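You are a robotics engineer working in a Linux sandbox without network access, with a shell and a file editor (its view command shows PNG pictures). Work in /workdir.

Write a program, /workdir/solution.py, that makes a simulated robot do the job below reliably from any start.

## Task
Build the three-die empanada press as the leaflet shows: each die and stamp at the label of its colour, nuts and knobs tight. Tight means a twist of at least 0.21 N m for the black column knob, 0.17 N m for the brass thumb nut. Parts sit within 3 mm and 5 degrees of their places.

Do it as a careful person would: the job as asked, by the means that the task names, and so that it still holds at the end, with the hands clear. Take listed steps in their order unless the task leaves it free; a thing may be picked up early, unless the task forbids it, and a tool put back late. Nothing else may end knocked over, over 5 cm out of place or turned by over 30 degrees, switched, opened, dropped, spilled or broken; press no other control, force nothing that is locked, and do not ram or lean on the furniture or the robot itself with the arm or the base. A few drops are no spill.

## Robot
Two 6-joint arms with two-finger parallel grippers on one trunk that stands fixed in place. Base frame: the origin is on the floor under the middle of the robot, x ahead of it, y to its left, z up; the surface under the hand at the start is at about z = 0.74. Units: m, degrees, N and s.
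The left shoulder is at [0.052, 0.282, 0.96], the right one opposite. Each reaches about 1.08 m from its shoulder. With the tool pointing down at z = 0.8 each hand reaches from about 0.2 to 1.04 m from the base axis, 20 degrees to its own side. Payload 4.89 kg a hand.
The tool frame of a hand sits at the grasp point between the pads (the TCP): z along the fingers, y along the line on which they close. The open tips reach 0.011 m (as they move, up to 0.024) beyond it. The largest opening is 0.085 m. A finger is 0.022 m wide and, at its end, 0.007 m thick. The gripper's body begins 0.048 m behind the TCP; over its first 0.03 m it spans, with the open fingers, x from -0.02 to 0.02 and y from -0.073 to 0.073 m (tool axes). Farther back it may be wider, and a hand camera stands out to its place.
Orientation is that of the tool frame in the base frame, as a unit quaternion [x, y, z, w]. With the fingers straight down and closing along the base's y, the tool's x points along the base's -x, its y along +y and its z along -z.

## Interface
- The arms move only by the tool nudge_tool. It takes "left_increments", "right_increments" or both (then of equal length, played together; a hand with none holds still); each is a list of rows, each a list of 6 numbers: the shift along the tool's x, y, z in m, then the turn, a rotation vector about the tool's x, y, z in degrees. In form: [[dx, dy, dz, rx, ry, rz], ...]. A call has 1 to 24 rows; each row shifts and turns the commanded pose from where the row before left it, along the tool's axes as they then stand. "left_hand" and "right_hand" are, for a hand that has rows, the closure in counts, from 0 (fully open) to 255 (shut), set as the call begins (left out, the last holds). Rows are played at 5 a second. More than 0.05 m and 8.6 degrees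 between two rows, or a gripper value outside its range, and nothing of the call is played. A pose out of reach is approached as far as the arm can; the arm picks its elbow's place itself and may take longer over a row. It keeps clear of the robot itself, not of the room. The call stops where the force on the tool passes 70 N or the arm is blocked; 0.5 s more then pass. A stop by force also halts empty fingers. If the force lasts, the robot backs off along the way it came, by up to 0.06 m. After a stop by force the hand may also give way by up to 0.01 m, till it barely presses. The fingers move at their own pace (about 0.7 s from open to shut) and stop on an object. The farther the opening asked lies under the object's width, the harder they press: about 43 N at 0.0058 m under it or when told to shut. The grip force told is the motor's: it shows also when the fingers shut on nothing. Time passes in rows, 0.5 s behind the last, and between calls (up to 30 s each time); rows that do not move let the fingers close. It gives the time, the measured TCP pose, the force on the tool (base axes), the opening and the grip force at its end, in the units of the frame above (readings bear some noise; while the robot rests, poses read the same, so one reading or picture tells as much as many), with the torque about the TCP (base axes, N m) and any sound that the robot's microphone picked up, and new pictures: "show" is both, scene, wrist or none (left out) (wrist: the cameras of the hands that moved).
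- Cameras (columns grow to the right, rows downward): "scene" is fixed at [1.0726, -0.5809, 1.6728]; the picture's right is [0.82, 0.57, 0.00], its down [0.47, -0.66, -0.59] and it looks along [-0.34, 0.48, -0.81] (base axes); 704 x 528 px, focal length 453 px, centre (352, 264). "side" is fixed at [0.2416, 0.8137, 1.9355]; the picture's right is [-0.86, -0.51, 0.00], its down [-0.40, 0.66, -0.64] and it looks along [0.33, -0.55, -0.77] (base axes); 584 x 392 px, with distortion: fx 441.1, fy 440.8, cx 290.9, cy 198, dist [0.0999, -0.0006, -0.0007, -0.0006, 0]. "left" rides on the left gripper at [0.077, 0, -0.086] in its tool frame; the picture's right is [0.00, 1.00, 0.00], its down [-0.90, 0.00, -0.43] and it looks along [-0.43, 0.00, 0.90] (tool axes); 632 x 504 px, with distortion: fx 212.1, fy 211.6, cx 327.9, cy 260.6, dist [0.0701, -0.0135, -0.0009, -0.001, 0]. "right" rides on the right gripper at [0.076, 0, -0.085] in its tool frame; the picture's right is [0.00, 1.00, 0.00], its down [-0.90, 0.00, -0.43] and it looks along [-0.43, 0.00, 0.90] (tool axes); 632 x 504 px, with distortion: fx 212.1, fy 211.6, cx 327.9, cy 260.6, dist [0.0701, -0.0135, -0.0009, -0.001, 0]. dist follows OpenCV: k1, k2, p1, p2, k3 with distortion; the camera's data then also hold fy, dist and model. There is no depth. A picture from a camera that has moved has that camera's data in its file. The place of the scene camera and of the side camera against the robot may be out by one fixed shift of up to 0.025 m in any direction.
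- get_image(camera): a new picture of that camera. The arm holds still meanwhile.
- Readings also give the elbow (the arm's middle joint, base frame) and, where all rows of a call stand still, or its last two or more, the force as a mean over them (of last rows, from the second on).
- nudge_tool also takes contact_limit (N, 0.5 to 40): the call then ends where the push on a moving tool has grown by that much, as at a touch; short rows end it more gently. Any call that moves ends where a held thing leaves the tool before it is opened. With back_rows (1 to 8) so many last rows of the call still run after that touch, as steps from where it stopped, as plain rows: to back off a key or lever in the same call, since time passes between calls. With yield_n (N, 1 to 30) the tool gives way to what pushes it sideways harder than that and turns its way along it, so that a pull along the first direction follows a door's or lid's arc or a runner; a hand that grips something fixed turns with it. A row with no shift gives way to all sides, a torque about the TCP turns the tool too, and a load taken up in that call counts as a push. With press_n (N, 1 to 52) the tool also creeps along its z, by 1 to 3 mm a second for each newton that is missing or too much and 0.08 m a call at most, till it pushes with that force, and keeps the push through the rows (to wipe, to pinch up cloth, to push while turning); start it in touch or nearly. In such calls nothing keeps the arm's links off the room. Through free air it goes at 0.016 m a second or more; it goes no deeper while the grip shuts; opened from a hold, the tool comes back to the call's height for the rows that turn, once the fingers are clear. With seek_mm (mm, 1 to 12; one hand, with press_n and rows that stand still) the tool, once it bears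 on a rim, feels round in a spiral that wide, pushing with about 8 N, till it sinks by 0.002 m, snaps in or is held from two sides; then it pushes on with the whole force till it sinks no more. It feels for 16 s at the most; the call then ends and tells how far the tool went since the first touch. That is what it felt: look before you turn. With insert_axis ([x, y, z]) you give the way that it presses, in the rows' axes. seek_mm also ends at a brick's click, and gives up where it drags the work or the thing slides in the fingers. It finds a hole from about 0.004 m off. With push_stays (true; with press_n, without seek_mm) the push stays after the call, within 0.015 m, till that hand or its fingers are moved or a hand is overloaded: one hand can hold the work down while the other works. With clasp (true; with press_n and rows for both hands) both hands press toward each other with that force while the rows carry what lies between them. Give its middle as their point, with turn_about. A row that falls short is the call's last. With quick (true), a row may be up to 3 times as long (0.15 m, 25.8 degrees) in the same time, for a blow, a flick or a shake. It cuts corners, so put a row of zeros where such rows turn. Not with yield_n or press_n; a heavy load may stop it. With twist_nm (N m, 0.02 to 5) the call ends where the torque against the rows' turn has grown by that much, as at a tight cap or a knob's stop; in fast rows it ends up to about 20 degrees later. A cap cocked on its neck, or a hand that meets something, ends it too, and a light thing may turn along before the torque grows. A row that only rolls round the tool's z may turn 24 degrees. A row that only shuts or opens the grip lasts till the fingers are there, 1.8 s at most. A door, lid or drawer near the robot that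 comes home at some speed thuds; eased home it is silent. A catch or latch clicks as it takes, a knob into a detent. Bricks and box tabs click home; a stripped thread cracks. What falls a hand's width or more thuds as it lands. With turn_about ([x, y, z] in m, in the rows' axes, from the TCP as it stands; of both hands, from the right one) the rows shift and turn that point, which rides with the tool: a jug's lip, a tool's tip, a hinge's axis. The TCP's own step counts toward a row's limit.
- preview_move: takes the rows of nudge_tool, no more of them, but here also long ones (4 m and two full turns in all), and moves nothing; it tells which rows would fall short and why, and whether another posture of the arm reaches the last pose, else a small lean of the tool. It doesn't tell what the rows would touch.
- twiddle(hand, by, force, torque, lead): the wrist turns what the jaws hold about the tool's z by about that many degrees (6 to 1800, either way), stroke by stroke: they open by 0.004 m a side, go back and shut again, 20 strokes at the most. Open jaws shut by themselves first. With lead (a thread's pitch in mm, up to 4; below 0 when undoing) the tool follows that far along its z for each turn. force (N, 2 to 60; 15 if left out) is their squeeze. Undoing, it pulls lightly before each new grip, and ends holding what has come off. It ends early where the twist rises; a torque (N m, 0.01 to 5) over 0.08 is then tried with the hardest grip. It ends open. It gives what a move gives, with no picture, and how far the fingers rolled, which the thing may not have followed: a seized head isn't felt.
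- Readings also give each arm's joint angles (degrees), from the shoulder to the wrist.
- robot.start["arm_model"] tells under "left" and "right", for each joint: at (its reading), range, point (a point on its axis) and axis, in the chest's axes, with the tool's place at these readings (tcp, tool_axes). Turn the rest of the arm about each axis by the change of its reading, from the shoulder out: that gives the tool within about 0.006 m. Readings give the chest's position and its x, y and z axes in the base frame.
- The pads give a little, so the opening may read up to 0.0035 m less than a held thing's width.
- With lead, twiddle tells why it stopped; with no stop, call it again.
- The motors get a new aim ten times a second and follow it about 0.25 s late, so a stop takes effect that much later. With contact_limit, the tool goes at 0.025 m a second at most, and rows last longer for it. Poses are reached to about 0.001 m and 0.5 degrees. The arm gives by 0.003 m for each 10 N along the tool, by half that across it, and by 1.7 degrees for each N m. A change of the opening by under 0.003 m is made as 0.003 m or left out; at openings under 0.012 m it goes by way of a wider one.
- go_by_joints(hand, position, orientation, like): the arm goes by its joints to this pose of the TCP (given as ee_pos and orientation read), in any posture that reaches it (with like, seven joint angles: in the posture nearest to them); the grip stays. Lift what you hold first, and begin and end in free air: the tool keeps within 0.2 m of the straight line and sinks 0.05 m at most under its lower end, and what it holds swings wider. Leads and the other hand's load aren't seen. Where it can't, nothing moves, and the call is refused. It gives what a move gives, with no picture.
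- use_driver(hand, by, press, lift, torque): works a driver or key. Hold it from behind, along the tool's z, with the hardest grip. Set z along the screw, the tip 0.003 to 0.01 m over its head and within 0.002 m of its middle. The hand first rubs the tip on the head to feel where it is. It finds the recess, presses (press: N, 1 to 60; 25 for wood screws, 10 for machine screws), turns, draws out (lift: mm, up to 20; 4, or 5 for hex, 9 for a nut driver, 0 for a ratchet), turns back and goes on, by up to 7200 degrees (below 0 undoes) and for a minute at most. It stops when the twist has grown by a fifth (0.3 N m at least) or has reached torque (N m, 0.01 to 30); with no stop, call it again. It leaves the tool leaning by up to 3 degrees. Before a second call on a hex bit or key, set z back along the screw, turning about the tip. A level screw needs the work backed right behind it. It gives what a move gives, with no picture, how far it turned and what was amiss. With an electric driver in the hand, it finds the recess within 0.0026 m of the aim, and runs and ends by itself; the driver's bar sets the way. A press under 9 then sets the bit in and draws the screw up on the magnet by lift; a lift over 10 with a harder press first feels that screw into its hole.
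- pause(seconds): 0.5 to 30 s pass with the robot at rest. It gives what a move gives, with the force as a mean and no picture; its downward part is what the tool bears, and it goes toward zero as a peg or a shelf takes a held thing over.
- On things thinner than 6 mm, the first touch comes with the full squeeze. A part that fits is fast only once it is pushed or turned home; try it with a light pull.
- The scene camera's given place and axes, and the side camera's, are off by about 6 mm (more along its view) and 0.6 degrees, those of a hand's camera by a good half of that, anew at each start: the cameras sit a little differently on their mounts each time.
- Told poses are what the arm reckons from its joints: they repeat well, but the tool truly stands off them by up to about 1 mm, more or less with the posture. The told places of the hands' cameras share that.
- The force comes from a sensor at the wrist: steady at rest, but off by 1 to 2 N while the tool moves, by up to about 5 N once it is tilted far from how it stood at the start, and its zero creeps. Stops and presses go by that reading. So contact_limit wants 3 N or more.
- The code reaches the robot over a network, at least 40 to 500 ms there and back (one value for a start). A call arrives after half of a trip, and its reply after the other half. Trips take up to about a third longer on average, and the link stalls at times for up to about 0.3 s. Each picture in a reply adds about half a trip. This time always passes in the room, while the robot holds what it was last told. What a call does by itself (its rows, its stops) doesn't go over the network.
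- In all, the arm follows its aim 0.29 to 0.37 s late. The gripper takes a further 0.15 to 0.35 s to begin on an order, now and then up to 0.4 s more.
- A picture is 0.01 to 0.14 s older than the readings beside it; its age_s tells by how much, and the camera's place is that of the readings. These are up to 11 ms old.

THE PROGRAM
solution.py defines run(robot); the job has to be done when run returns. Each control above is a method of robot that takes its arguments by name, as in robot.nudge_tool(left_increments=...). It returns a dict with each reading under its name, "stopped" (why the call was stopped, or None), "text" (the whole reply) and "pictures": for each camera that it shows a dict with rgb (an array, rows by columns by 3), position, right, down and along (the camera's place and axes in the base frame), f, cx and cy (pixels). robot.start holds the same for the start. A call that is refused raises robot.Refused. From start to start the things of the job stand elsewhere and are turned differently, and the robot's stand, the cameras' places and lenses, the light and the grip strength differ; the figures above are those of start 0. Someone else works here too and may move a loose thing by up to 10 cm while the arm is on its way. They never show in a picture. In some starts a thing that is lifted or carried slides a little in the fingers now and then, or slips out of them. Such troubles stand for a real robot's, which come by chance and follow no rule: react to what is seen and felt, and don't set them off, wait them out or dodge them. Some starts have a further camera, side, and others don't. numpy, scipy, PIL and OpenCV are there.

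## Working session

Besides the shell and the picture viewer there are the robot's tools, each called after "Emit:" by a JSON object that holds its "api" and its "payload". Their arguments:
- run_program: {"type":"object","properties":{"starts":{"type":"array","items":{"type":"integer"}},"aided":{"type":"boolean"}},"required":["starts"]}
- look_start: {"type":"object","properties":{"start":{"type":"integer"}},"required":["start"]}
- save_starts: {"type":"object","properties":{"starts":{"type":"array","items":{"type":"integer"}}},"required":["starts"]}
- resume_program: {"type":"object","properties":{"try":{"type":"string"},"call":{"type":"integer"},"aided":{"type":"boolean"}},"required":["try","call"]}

Start 0 reads:
time: 0.0
left_ee_pos: [0.6703, 0.2499, 1.0701]
left_orientation: [0.0, 1.0, 0.0, 0.0]
left_wrist_force: [0.0, 0.0, 0.0]
left_moment: [0.0, 0.0, 0.0]
left_grip_width: 0.0851
left_finger_force: 0.0
left_joint angles: [3.3, 17.9, 0.0, 79.8, 97.6, 90.0, 3.3]
left_elbow: [0.1901, 0.4049, 1.364]
right_ee_pos: [0.6082, -0.243, 1.1179]
right_orientation: [0.001, 1.0, 0.0, 0.0]
right_wrist_force: [0.0, 0.0, 0.0]
right_moment: [0.0, 0.0, 0.0]
right_grip_width: 0.0851
right_finger_force: 0.0
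right_joint angles: [4.5, 9.4, 0.0, 83.5, 92.8, 90.0, 4.6]
right_elbow: [0.1277, -0.408, 1.3791]
chest position: [0.0001, 0.0001, 0.9599]
chest axes: [[1.0, -0.0004, 0.0], [0.0004, 1.0, 0.0], [0.0, 0.0, 1.0]]
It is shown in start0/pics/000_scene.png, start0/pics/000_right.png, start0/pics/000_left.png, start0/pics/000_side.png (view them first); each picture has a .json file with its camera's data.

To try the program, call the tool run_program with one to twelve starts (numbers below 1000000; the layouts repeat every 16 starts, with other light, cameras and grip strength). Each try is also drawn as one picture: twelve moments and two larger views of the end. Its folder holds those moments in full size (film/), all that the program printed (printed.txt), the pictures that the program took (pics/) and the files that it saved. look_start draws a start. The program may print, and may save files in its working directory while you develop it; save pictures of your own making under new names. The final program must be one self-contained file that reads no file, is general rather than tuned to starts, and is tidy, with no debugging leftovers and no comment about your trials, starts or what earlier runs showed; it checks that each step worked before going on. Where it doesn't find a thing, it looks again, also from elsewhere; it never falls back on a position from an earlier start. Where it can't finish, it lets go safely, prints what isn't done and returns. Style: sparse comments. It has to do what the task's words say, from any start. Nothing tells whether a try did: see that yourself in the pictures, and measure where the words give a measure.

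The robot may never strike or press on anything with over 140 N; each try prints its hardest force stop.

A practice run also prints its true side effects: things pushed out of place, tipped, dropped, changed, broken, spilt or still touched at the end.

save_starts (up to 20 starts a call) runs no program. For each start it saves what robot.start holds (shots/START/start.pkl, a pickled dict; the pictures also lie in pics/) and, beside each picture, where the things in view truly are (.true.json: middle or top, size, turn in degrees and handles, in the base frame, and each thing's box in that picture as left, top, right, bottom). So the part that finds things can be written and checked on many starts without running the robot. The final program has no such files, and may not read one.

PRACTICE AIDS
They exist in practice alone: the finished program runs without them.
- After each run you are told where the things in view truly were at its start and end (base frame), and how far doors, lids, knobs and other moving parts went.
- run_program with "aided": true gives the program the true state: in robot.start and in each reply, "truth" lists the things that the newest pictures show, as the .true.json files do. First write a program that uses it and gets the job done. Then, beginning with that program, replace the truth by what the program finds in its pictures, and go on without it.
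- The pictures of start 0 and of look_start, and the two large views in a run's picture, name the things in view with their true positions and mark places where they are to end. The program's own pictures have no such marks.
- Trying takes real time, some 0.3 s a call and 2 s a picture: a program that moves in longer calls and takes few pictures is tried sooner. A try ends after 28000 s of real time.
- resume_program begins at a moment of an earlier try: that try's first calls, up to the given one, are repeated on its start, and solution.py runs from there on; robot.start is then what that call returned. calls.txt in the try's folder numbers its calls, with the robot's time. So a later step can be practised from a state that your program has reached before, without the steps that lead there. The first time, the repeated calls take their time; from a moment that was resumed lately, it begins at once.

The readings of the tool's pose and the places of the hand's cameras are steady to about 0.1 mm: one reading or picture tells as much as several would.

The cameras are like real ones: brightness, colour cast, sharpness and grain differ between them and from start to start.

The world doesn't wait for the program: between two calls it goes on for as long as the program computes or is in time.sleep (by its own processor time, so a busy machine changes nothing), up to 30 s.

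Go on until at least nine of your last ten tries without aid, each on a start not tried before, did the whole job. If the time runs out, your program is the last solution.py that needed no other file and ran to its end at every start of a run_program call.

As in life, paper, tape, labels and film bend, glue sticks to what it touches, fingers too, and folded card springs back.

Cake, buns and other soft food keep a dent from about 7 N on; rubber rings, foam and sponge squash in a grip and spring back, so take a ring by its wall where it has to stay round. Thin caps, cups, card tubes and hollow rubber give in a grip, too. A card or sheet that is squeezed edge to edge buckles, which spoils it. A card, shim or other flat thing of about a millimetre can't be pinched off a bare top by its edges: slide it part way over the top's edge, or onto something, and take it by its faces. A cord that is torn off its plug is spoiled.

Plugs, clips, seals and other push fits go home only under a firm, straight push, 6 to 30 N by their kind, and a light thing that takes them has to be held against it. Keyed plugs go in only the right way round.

```bash
cd /workdir; ls -laR . | head -60; for f in start0/pics/*.json; do echo $f; cat $f; echo; done; nproc; free -g; python3 -V
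```

```text
.:
total 16
drwxr-xr-x  4 agent agent 4096 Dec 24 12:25 .
drwxr-xr-x 22 root  root  4096 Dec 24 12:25 ..
drwxr-xr-x  2 agent agent 4096 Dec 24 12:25 pics
drwxr-xr-x  3 agent agent 4096 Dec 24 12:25 start0

./pics:
total 8
drwxr-xr-x 2 agent agent 4096 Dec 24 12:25 .
drwxr-xr-x 4 agent agent 4096 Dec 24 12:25 ..

./start0:
total 12
drwxr-xr-x 3 agent agent 4096 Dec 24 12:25 .
drwxr-xr-x 4 agent agent 4096 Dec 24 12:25 ..
drwxr-xr-x 2 agent agent 4096 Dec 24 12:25 pics

./start0/pics:
total 1892
drwxr-xr-x 2 agent agent   4096 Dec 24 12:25 .
drwxr-xr-x 3 agent agent   4096 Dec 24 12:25 ..
-rw-r--r-- 1 agent agent    273 Jan  1  1970 000_left.json
-rw-r--r-- 1 agent agent 497764 Jan  1  1970 000_left.png
-rw-r--r-- 1 agent agent    276 Jan  1  1970 000_right.json
-rw-r--r-- 1 agent agent 471463 Jan  1  1970 000_right.png
-rw-r--r-- 1 agent agent    198 Jan  1  1970 000_scene.json
-rw-r--r-- 1 agent agent 565393 Jan  1  1970 000_scene.png
-rw-r--r-- 1 agent agent    278 Jan  1  1970 000_side.json
-rw-r--r-- 1 agent agent 368245 Jan  1  1970 000_side.png
start0/pics/000_left.json
{"position": [0.5929, 0.2502, 1.1561], "right": [0.001, 1.0, 0.0003], "down": [0.9025, -0.001, 0.4307], "along": [0.4307, -0.0002, -0.9025], "f": 212.1, "cx": 327.9, "cy": 260.6, "fy": 211.6, "dist": [0.0701, -0.0135, -0.0009, -0.001, 0], "model": "radial", "age_s": 0.037}
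start0/pics/000_right.json
{"position": [0.5324, -0.2419, 1.2037], "right": [0.0019, 1.0, 0.0003], "down": [0.9022, -0.0019, 0.4312], "along": [0.4312, -0.0006, -0.9022], "f": 212.1, "cx": 327.9, "cy": 260.6, "fy": 211.6, "dist": [0.0701, -0.0135, -0.0009, -0.001, 0], "model": "radial", "age_s": 0.037}
start0/pics/000_scene.json
{"position": [1.0726, -0.5809, 1.6728], "right": [0.8183, 0.5747, 0.0], "down": [0.4651, -0.6622, -0.5876], "along": [-0.3377, 0.4808, -0.8092], "f": 453.2, "cx": 352.0, "cy": 264.0, "age_s": 0.064}
start0/pics/000_side.json
{"position": [0.2416, 0.8137, 1.9355], "right": [-0.8582, -0.5133, 0.0], "down": [-0.3959, 0.662, -0.6364], "along": [0.3267, -0.5462, -0.7713], "f": 441.1, "cx": 290.9, "cy": 198.0, "fy": 440.8, "dist": [0.0999, -0.0006, -0.0007, -0.0006, 0], "model": "radial", "age_s": 0.053}
2
               total        used        free      shared  buff/cache   available
Mem:               3           0           3           0           0           3
Swap:              0           0           0
Python 3.13.15
```

View /workdir/start0/pics/000_scene.png

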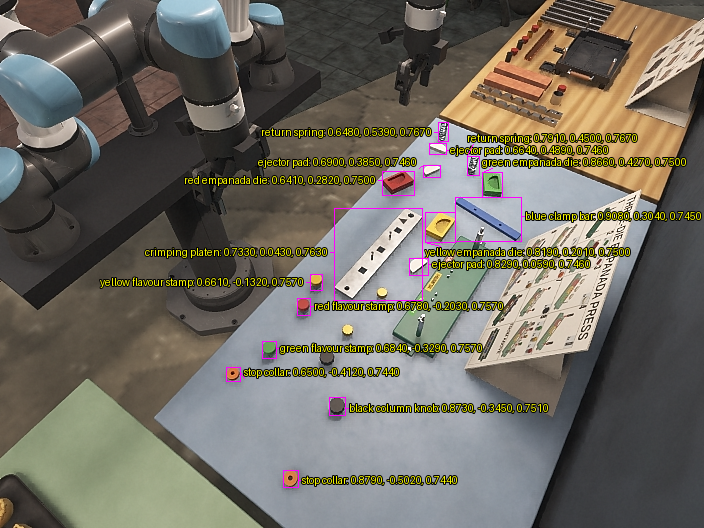

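View /workdir/start0/pics/000_right.png

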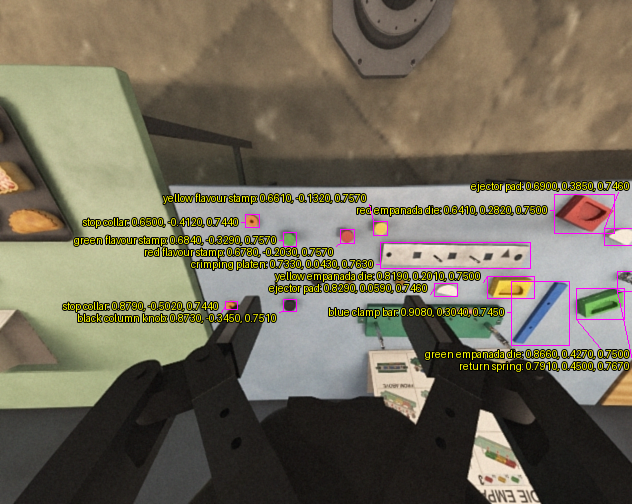

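View /workdir/start0/pics/000_left.png

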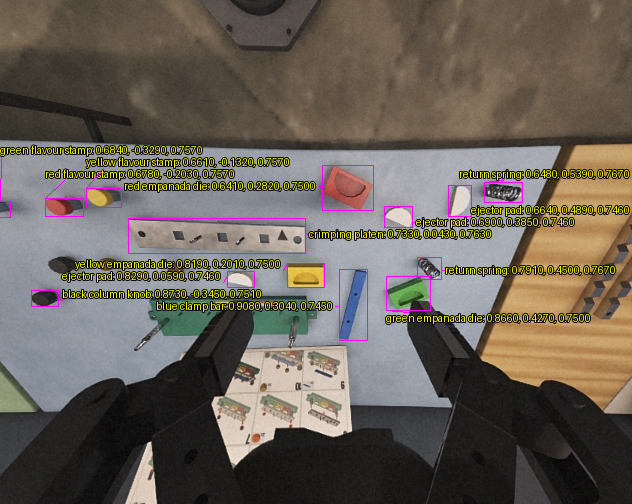

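View /workdir/start0/pics/000_side.png

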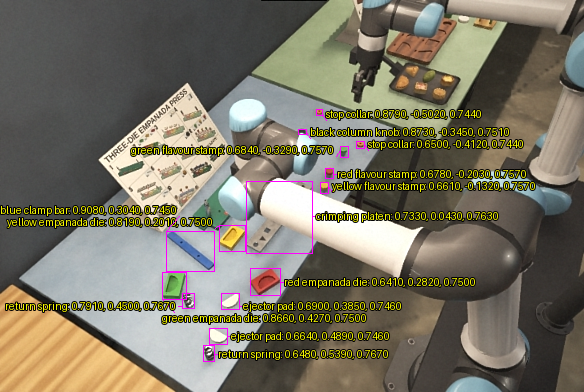

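Emit:
{"api": "save_starts", "payload": {"starts": [0,1,2,3,4,5,6,7,8,9,10,11,12,13,14,15]}}

```text
shots/0: start.pkl, pics/000_scene.true.json, pics/000_right.true.json, pics/000_left.true.json, pics/000_side.true.json
shots/1: start.pkl, pics/000_scene.true.json, pics/000_right.true.json, pics/000_left.true.json, pics/000_side.true.json
shots/2: start.pkl, pics/000_scene.true.json, pics/000_right.true.json, pics/000_left.true.json, pics/000_side.true.json
shots/3: start.pkl, pics/000_scene.true.json, pics/000_right.true.json, pics/000_left.true.json, pics/000_side.true.json
shots/4: start.pkl, pics/000_scene.true.json, pics/000_right.true.json, pics/000_left.true.json, pics/000_side.true.json
shots/5: start.pkl, pics/000_scene.true.json, pics/000_right.true.json, pics/000_left.true.json, pics/000_side.true.json
shots/6: start.pkl, pics/000_scene.true.json, pics/000_right.true.json, pics/000_left.true.json, pics/000_side.true.json
shots/7: start.pkl, pics/000_scene.true.json, pics/000_right.true.json, pics/000_left.true.json, pics/000_side.true.json
shots/8: start.pkl, pics/000_scene.true.json, pics/000_right.true.json, pics/000_left.true.json, pics/000_side.true.json
shots/9: start.pkl, pics/000_scene.true.json, pics/000_right.true.json, pics/000_left.true.json, pics/000_side.true.json
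shots/10: start.pkl, pics/000_scene.true.json, pics/000_right.true.json, pics/000_left.true.json, pics/000_side.true.json
shots/11: start.pkl, pics/000_scene.true.json, pics/000_right.true.json, pics/000_left.true.json, pics/000_side.true.json
shots/12: start.pkl, pics/000_scene.true.json, pics/000_right.true.json, pics/000_left.true.json, pics/000_side.true.json
shots/13: start.pkl, pics/000_scene.true.json, pics/000_right.true.json, pics/000_left.true.json, pics/000_side.true.json
shots/14: start.pkl, pics/000_scene.true.json, pics/000_right.true.json, pics/000_left.true.json, pics/000_side.true.json
shots/15: start.pkl, pics/000_scene.true.json, pics/000_right.true.json, pics/000_left.true.json, pics/000_side.true.json
```

```bash
cd /workdir; ls shots/0/pics; python3 -c "
import json
for c in ['scene','left']:
  d=json.load(open(f'shots/0/pics/000_{c}.true.json'))
  print(type(d))
  for t in (d if isinstance(d,list) else d.items()): print(t)
import pickle
s=pickle.load(open('shots/0/start.pkl','rb'))
for k,v in s.items():
  if k!='pictures': print(k,v)
print({k:(list(v.keys()),v['rgb'].shape) for k,v in s['pictures'].items()})
"; pip list 2>/dev/null
```

```text
000_left.json
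000_left.png
000_left.true.json
000_right.json
000_right.png
000_right.true.json
000_scene.json
000_scene.png
000_scene.true.json
000_side.json
000_side.png
000_side.true.json
<class 'dict'>
('time_s', 0.0)
('things', [{'name': 'red empanada die', 'centre': [0.641, 0.282, 0.75], 'size': [0.076, 0.048, 0.02], 'yaw': 66.0, 'tilt': 0, 'foot_top_z': [0.74, 0.76], 'box': [382, 171, 414, 195]}, {'name': 'ejector pad', 'centre': [0.69, 0.385, 0.746], 'size': [0.054, 0.027, 0.012], 'yaw': -113.0, 'tilt': 0, 'foot_top_z': [0.74, 0.752], 'box': [423, 165, 440, 177]}, {'name': 'red flavour stamp', 'centre': [0.678, -0.203, 0.757], 'size': [0.028, 0.028, 0.034], 'yaw': -96.0, 'tilt': 0, 'foot_top_z': [0.74, 0.774], 'box': [297, 298, 310, 315]}, {'name': 'yellow empanada die', 'centre': [0.819, 0.201, 0.75], 'size': [0.076, 0.048, 0.02], 'yaw': -90.0, 'tilt': 0, 'foot_top_z': [0.74, 0.76], 'box': [425, 212, 455, 242]}, {'name': 'ejector pad', 'centre': [0.664, 0.489, 0.746], 'size': [0.054, 0.027, 0.012], 'yaw': -178.0, 'tilt': 0, 'foot_top_z': [0.74, 0.752], 'box': [429, 143, 446, 154]}, {'name': 'yellow flavour stamp', 'centre': [0.661, -0.132, 0.757], 'size': [0.028, 0.028, 0.034], 'yaw': -109.0, 'tilt': 0, 'foot_top_z': [0.74, 0.774], 'box': [310, 274, 322, 290]}, {'name': 'green empanada die', 'centre': [0.866, 0.427, 0.75], 'size': [0.076, 0.048, 0.02], 'yaw': -62.0, 'tilt': 0, 'foot_top_z': [0.74, 0.76], 'box': [482, 172, 502, 197]}, {'name': 'ejector pad', 'centre': [0.829, 0.059, 0.746], 'size': [0.054, 0.027, 0.012], 'yaw': -105.0, 'tilt': 0, 'foot_top_z': [0.74, 0.752], 'box': [409, 258, 428, 275]}, {'name': 'green flavour stamp', 'centre': [0.684, -0.329, 0.757], 'size': [0.028, 0.028, 0.034], 'yaw': -7.0, 'tilt': 0, 'foot_top_z': [0.74, 0.774], 'box': [262, 341, 276, 358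]}, {'name': 'crimping platen', 'centre': [0.733, 0.043, 0.763], 'size': [0.32, 0.054, 0.047], 'yaw': -92.0, 'tilt': 0, 'foot_top_z': [0.74, 0.787], 'box': [334, 208, 422, 300]}, {'name': 'blue clamp bar', 'centre': [0.908, 0.304, 0.745], 'size': [0.196, 0.024, 0.01], 'yaw': -9.0, 'tilt': 0, 'foot_top_z': [0.74, 0.75], 'box': [455, 197, 521, 241]}, {'name': 'return spring', 'centre': [0.791, 0.45, 0.767], 'size': [0.023, 0.022, 0.055], 'yaw': 59.0, 'tilt': 0, 'foot_top_z': [0.74, 0.795], 'box': [467, 156, 479, 175]}, {'name': 'stop collar', 'centre': [0.879, -0.502, 0.744], 'size': [0.026, 0.026, 0.009], 'yaw': 31.0, 'tilt': 0, 'foot_top_z': [0.74, 0.749], 'box': [283, 470, 298, 487]}, {'name': 'return spring', 'centre': [0.648, 0.539, 0.767], 'size': [0.023, 0.022, 0.055], 'yaw': -130.0, 'tilt': 0, 'foot_top_z': [0.74, 0.795], 'box': [438, 122, 448, 141]}, {'name': 'stop collar', 'centre': [0.65, -0.412, 0.744], 'size': [0.026, 0.026, 0.009], 'yaw': -113.0, 'tilt': 0, 'foot_top_z': [0.74, 0.749], 'box': [226, 367, 240, 381]}, {'name': 'black column knob', 'centre': [0.873, -0.345, 0.751], 'size': [0.032, 0.032, 0.022], 'yaw': 14.0, 'tilt': 0, 'foot_top_z': [0.74, 0.762], 'box': [329, 397, 345, 415]}])
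<class 'dict'>
('time_s', 0.0)
('things', [{'name': 'red empanada die', 'centre': [0.641, 0.282, 0.75], 'size': [0.076, 0.048, 0.02], 'yaw': 66.0, 'tilt': 0, 'foot_top_z': [0.74, 0.76], 'box': [322, 165, 373, 210]}, {'name': 'ejector pad', 'centre': [0.69, 0.385, 0.746], 'size': [0.054, 0.027, 0.012], 'yaw': -113.0, 'tilt': 0, 'foot_top_z': [0.74, 0.752], 'box': [384, 206, 412, 227]}, {'name': 'red flavour stamp', 'centre': [0.678, -0.203, 0.757], 'size': [0.028, 0.028, 0.034], 'yaw': -96.0, 'tilt': 0, 'foot_top_z': [0.74, 0.774], 'box': [45, 198, 83, 216]}, {'name': 'yellow empanada die', 'centre': [0.819, 0.201, 0.75], 'size': [0.076, 0.048, 0.02], 'yaw': -90.0, 'tilt': 0, 'foot_top_z': [0.74, 0.76], 'box': [287, 263, 324, 287]}, {'name': 'ejector pad', 'centre': [0.664, 0.489, 0.746], 'size': [0.054, 0.027, 0.012], 'yaw': -178.0, 'tilt': 0, 'foot_top_z': [0.74, 0.752], 'box': [448, 185, 471, 216]}, {'name': 'yellow flavour stamp', 'centre': [0.661, -0.132, 0.757], 'size': [0.028, 0.028, 0.034], 'yaw': -109.0, 'tilt': 0, 'foot_top_z': [0.74, 0.774], 'box': [86, 188, 121, 207]}, {'name': 'green empanada die', 'centre': [0.866, 0.427, 0.75], 'size': [0.076, 0.048, 0.02], 'yaw': -62.0, 'tilt': 0, 'foot_top_z': [0.74, 0.76], 'box': [386, 276, 430, 310]}, {'name': 'ejector pad', 'centre': [0.829, 0.059, 0.746], 'size': [0.054, 0.027, 0.012], 'yaw': -105.0, 'tilt': 0, 'foot_top_z': [0.74, 0.752], 'box': [227, 271, 254, 287]}, {'name': 'green flavour stamp', 'centre': [0.684, -0.329, 0.757], 'size': [0.028, 0.028, 0.034], 'yaw': -7.0, 'tilt': 0, 'foot_top_z': [0.74, 0.774], 'box': [-8, 201, 10, 217]}, {'name': 'crimping platen', 'centre': [0.733, 0.043, 0.763], 'size': [0.32, 0.054, 0.047], 'yaw': -92.0, 'tilt': 0, 'foot_top_z': [0.74, 0.787], 'box': [128, 218, 305, 253]}, {'name':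 'blue clamp bar', 'centre': [0.908, 0.304, 0.745], 'size': [0.196, 0.024, 0.01], 'yaw': -9.0, 'tilt': 0, 'foot_top_z': [0.74, 0.75], 'box': [339, 269, 367, 340]}, {'name': 'return spring', 'centre': [0.791, 0.45, 0.767], 'size': [0.023, 0.022, 0.055], 'yaw': 59.0, 'tilt': 0, 'foot_top_z': [0.74, 0.795], 'box': [417, 257, 441, 279]}, {'name': 'stop collar', 'centre': [0.879, -0.502, 0.744], 'size': [0.026, 0.026, 0.009], 'yaw': 31.0, 'tilt': 0, 'foot_top_z': [0.74, 0.749]}, {'name': 'return spring', 'centre': [0.648, 0.539, 0.767], 'size': [0.023, 0.022, 0.055], 'yaw': -130.0, 'tilt': 0, 'foot_top_z': [0.74, 0.795], 'box': [484, 182, 522, 202]}, {'name': 'stop collar', 'centre': [0.65, -0.412, 0.744], 'size': [0.026, 0.026, 0.009], 'yaw': -113.0, 'tilt': 0, 'foot_top_z': [0.74, 0.749]}, {'name': 'black column knob', 'centre': [0.873, -0.345, 0.751], 'size': [0.032, 0.032, 0.022], 'yaw': 14.0, 'tilt': 0, 'foot_top_z': [0.74, 0.762], 'box': [31, 290, 58, 306]}])
stopped None
text time: 0.0
left_ee_pos: [0.6703, 0.2499, 1.0701]
left_orientation: [0.0, 1.0, 0.0, 0.0]
left_wrist_force: [0.0, 0.0, 0.0]
left_moment: [0.0, 0.0, 0.0]
left_grip_width: 0.0851
left_finger_force: 0.0
left_joint angles: [3.3, 17.9, 0.0, 79.8, 97.6, 90.0, 3.3]
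left_elbow: [0.1901, 0.4049, 1.364]
right_ee_pos: [0.6082, -0.243, 1.1179]
right_orientation: [0.001, 1.0, 0.0, 0.0]
right_wrist_force: [0.0, 0.0, 0.0]
right_moment: [0.0, 0.0, 0.0]
right_grip_width: 0.0851
right_finger_force: 0.0
right_joint angles: [4.5, 9.4, 0.0, 83.5, 92.8, 90.0, 4.6]
right_elbow: [0.1277, -0.408, 1.3791]
chest position: [0.0001, 0.0001, 0.9599]
chest axes: [[1.0, -0.0004, 0.0], [0.0004, 1.0, 0.0], [0.0, 0.0, 1.0]]
time 0.0
left_ee_pos [0.6703, 0.2499, 1.0701]
left_orientation [0.0, 1.0, 0.0, 0.0]
left_wrist_force [0.0, 0.0, 0.0]
left_moment [0.0, 0.0, 0.0]
left_grip_width 0.0851
left_finger_force 0.0
left_joint angles [3.3, 17.9, 0.0, 79.8, 97.6, 90.0, 3.3]
left_elbow [0.1901, 0.4049, 1.364]
right_ee_pos [0.6082, -0.243, 1.1179]
right_orientation [0.001, 1.0, 0.0, 0.0]
right_wrist_force [0.0, 0.0, 0.0]
right_moment [0.0, 0.0, 0.0]
right_grip_width 0.0851
right_finger_force 0.0
right_joint angles [4.5, 9.4, 0.0, 83.5, 92.8, 90.0, 4.6]
right_elbow [0.1277, -0.408, 1.3791]
chest position [0.0001, 0.0001, 0.9599]
chest axes [[1.0, -0.0004, 0.0], [0.0004, 1.0, 0.0], [0.0, 0.0, 1.0]]
arm_model {'left': {'at': [3.34, 17.88, 0.0, 79.77, 97.64, 89.99, 3.32], 'range': [[-170.0, 170.0], [-95.0, 112.0], [0.0, 0.0], [2.0, 164.0], [-66.0, 273.0], [-170.0, 170.0], [-175.0, 175.0]], 'point': [[0.06, 0.42, 0.0], [0.052, 0.2822, 0.0], [0.052, 0.2822, 0.0], [0.1899, 0.4054, 0.4045], [0.5777, 0.3828, 0.3523], [0.5703, 0.256, 0.3523], [0.6701, 0.2501, 0.2523]], 'axis': [[0.0, 0.0, -1.0], [0.0583, 0.9983, 0.0], [0.0, 0.0, 0.0], [0.0583, 0.9983, 0.0], [-0.0583, -0.9983, 0.0], [0.9983, -0.0583, -0.0002], [0.0002, 0.0001, 1.0]], 'slides': [False, False, False, False, False, False, False], 'tcp': [0.6701, 0.2501, 0.1102], 'tool_axes': [[-1.0, 0.0003, 0.0002], [0.0003, 1.0, -0.0001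], [-0.0002, -0.0001, -1.0]]}, 'right': {'at': [4.48, 9.36, 0.0, 83.47, 92.83, 90.0, 4.56], 'range': [[-170.0, 170.0], [-95.0, 112.0], [0.0, 0.0], [2.0, 164.0], [-66.0, 273.0], [-170.0, 170.0], [-175.0, 175.0]], 'point': [[0.06, -0.42, 0.0], [0.0492, -0.2824, 0.0], [0.0492, -0.2824, 0.0], [0.1284, -0.4076, 0.4193], [0.5187, -0.377, 0.4], [0.5088, -0.2504, 0.4], [0.6085, -0.2426, 0.3]], 'axis': [[0.0, 0.0, 1.0], [-0.0782, 0.9969, 0.0], [0.0, 0.0, 0.0], [-0.0782, 0.9969, 0.0], [0.0782, -0.9969, 0.0], [-0.9969, -0.0782, 0.0], [0.0, 0.0, -1.0]], 'slides': [False, False, False, False, False, False, False], 'tcp': [0.6085, -0.2426, 0.1579], 'tool_axes': [[-1.0, 0.0012, 0.0], [0.0012, 1.0, 0.0], [0.0, 0.0, -1.0]]}}
{'scene': (['position', 'right', 'down', 'along', 'f', 'cx', 'cy', 'age_s', 'rgb'], (528, 704, 3)), 'right': (['position', 'right', 'down', 'along', 'f', 'cx', 'cy', 'fy', 'dist', 'model', 'age_s', 'rgb'], (504, 632, 3)), 'left': (['position', 'right', 'down', 'along', 'f', 'cx', 'cy', 'fy', 'dist', 'model', 'age_s', 'rgb'], (504, 632, 3)), 'side': (['position', 'right', 'down', 'along', 'f', 'cx', 'cy', 'fy', 'dist', 'model', 'age_s', 'rgb'], (392, 584, 3))}
```

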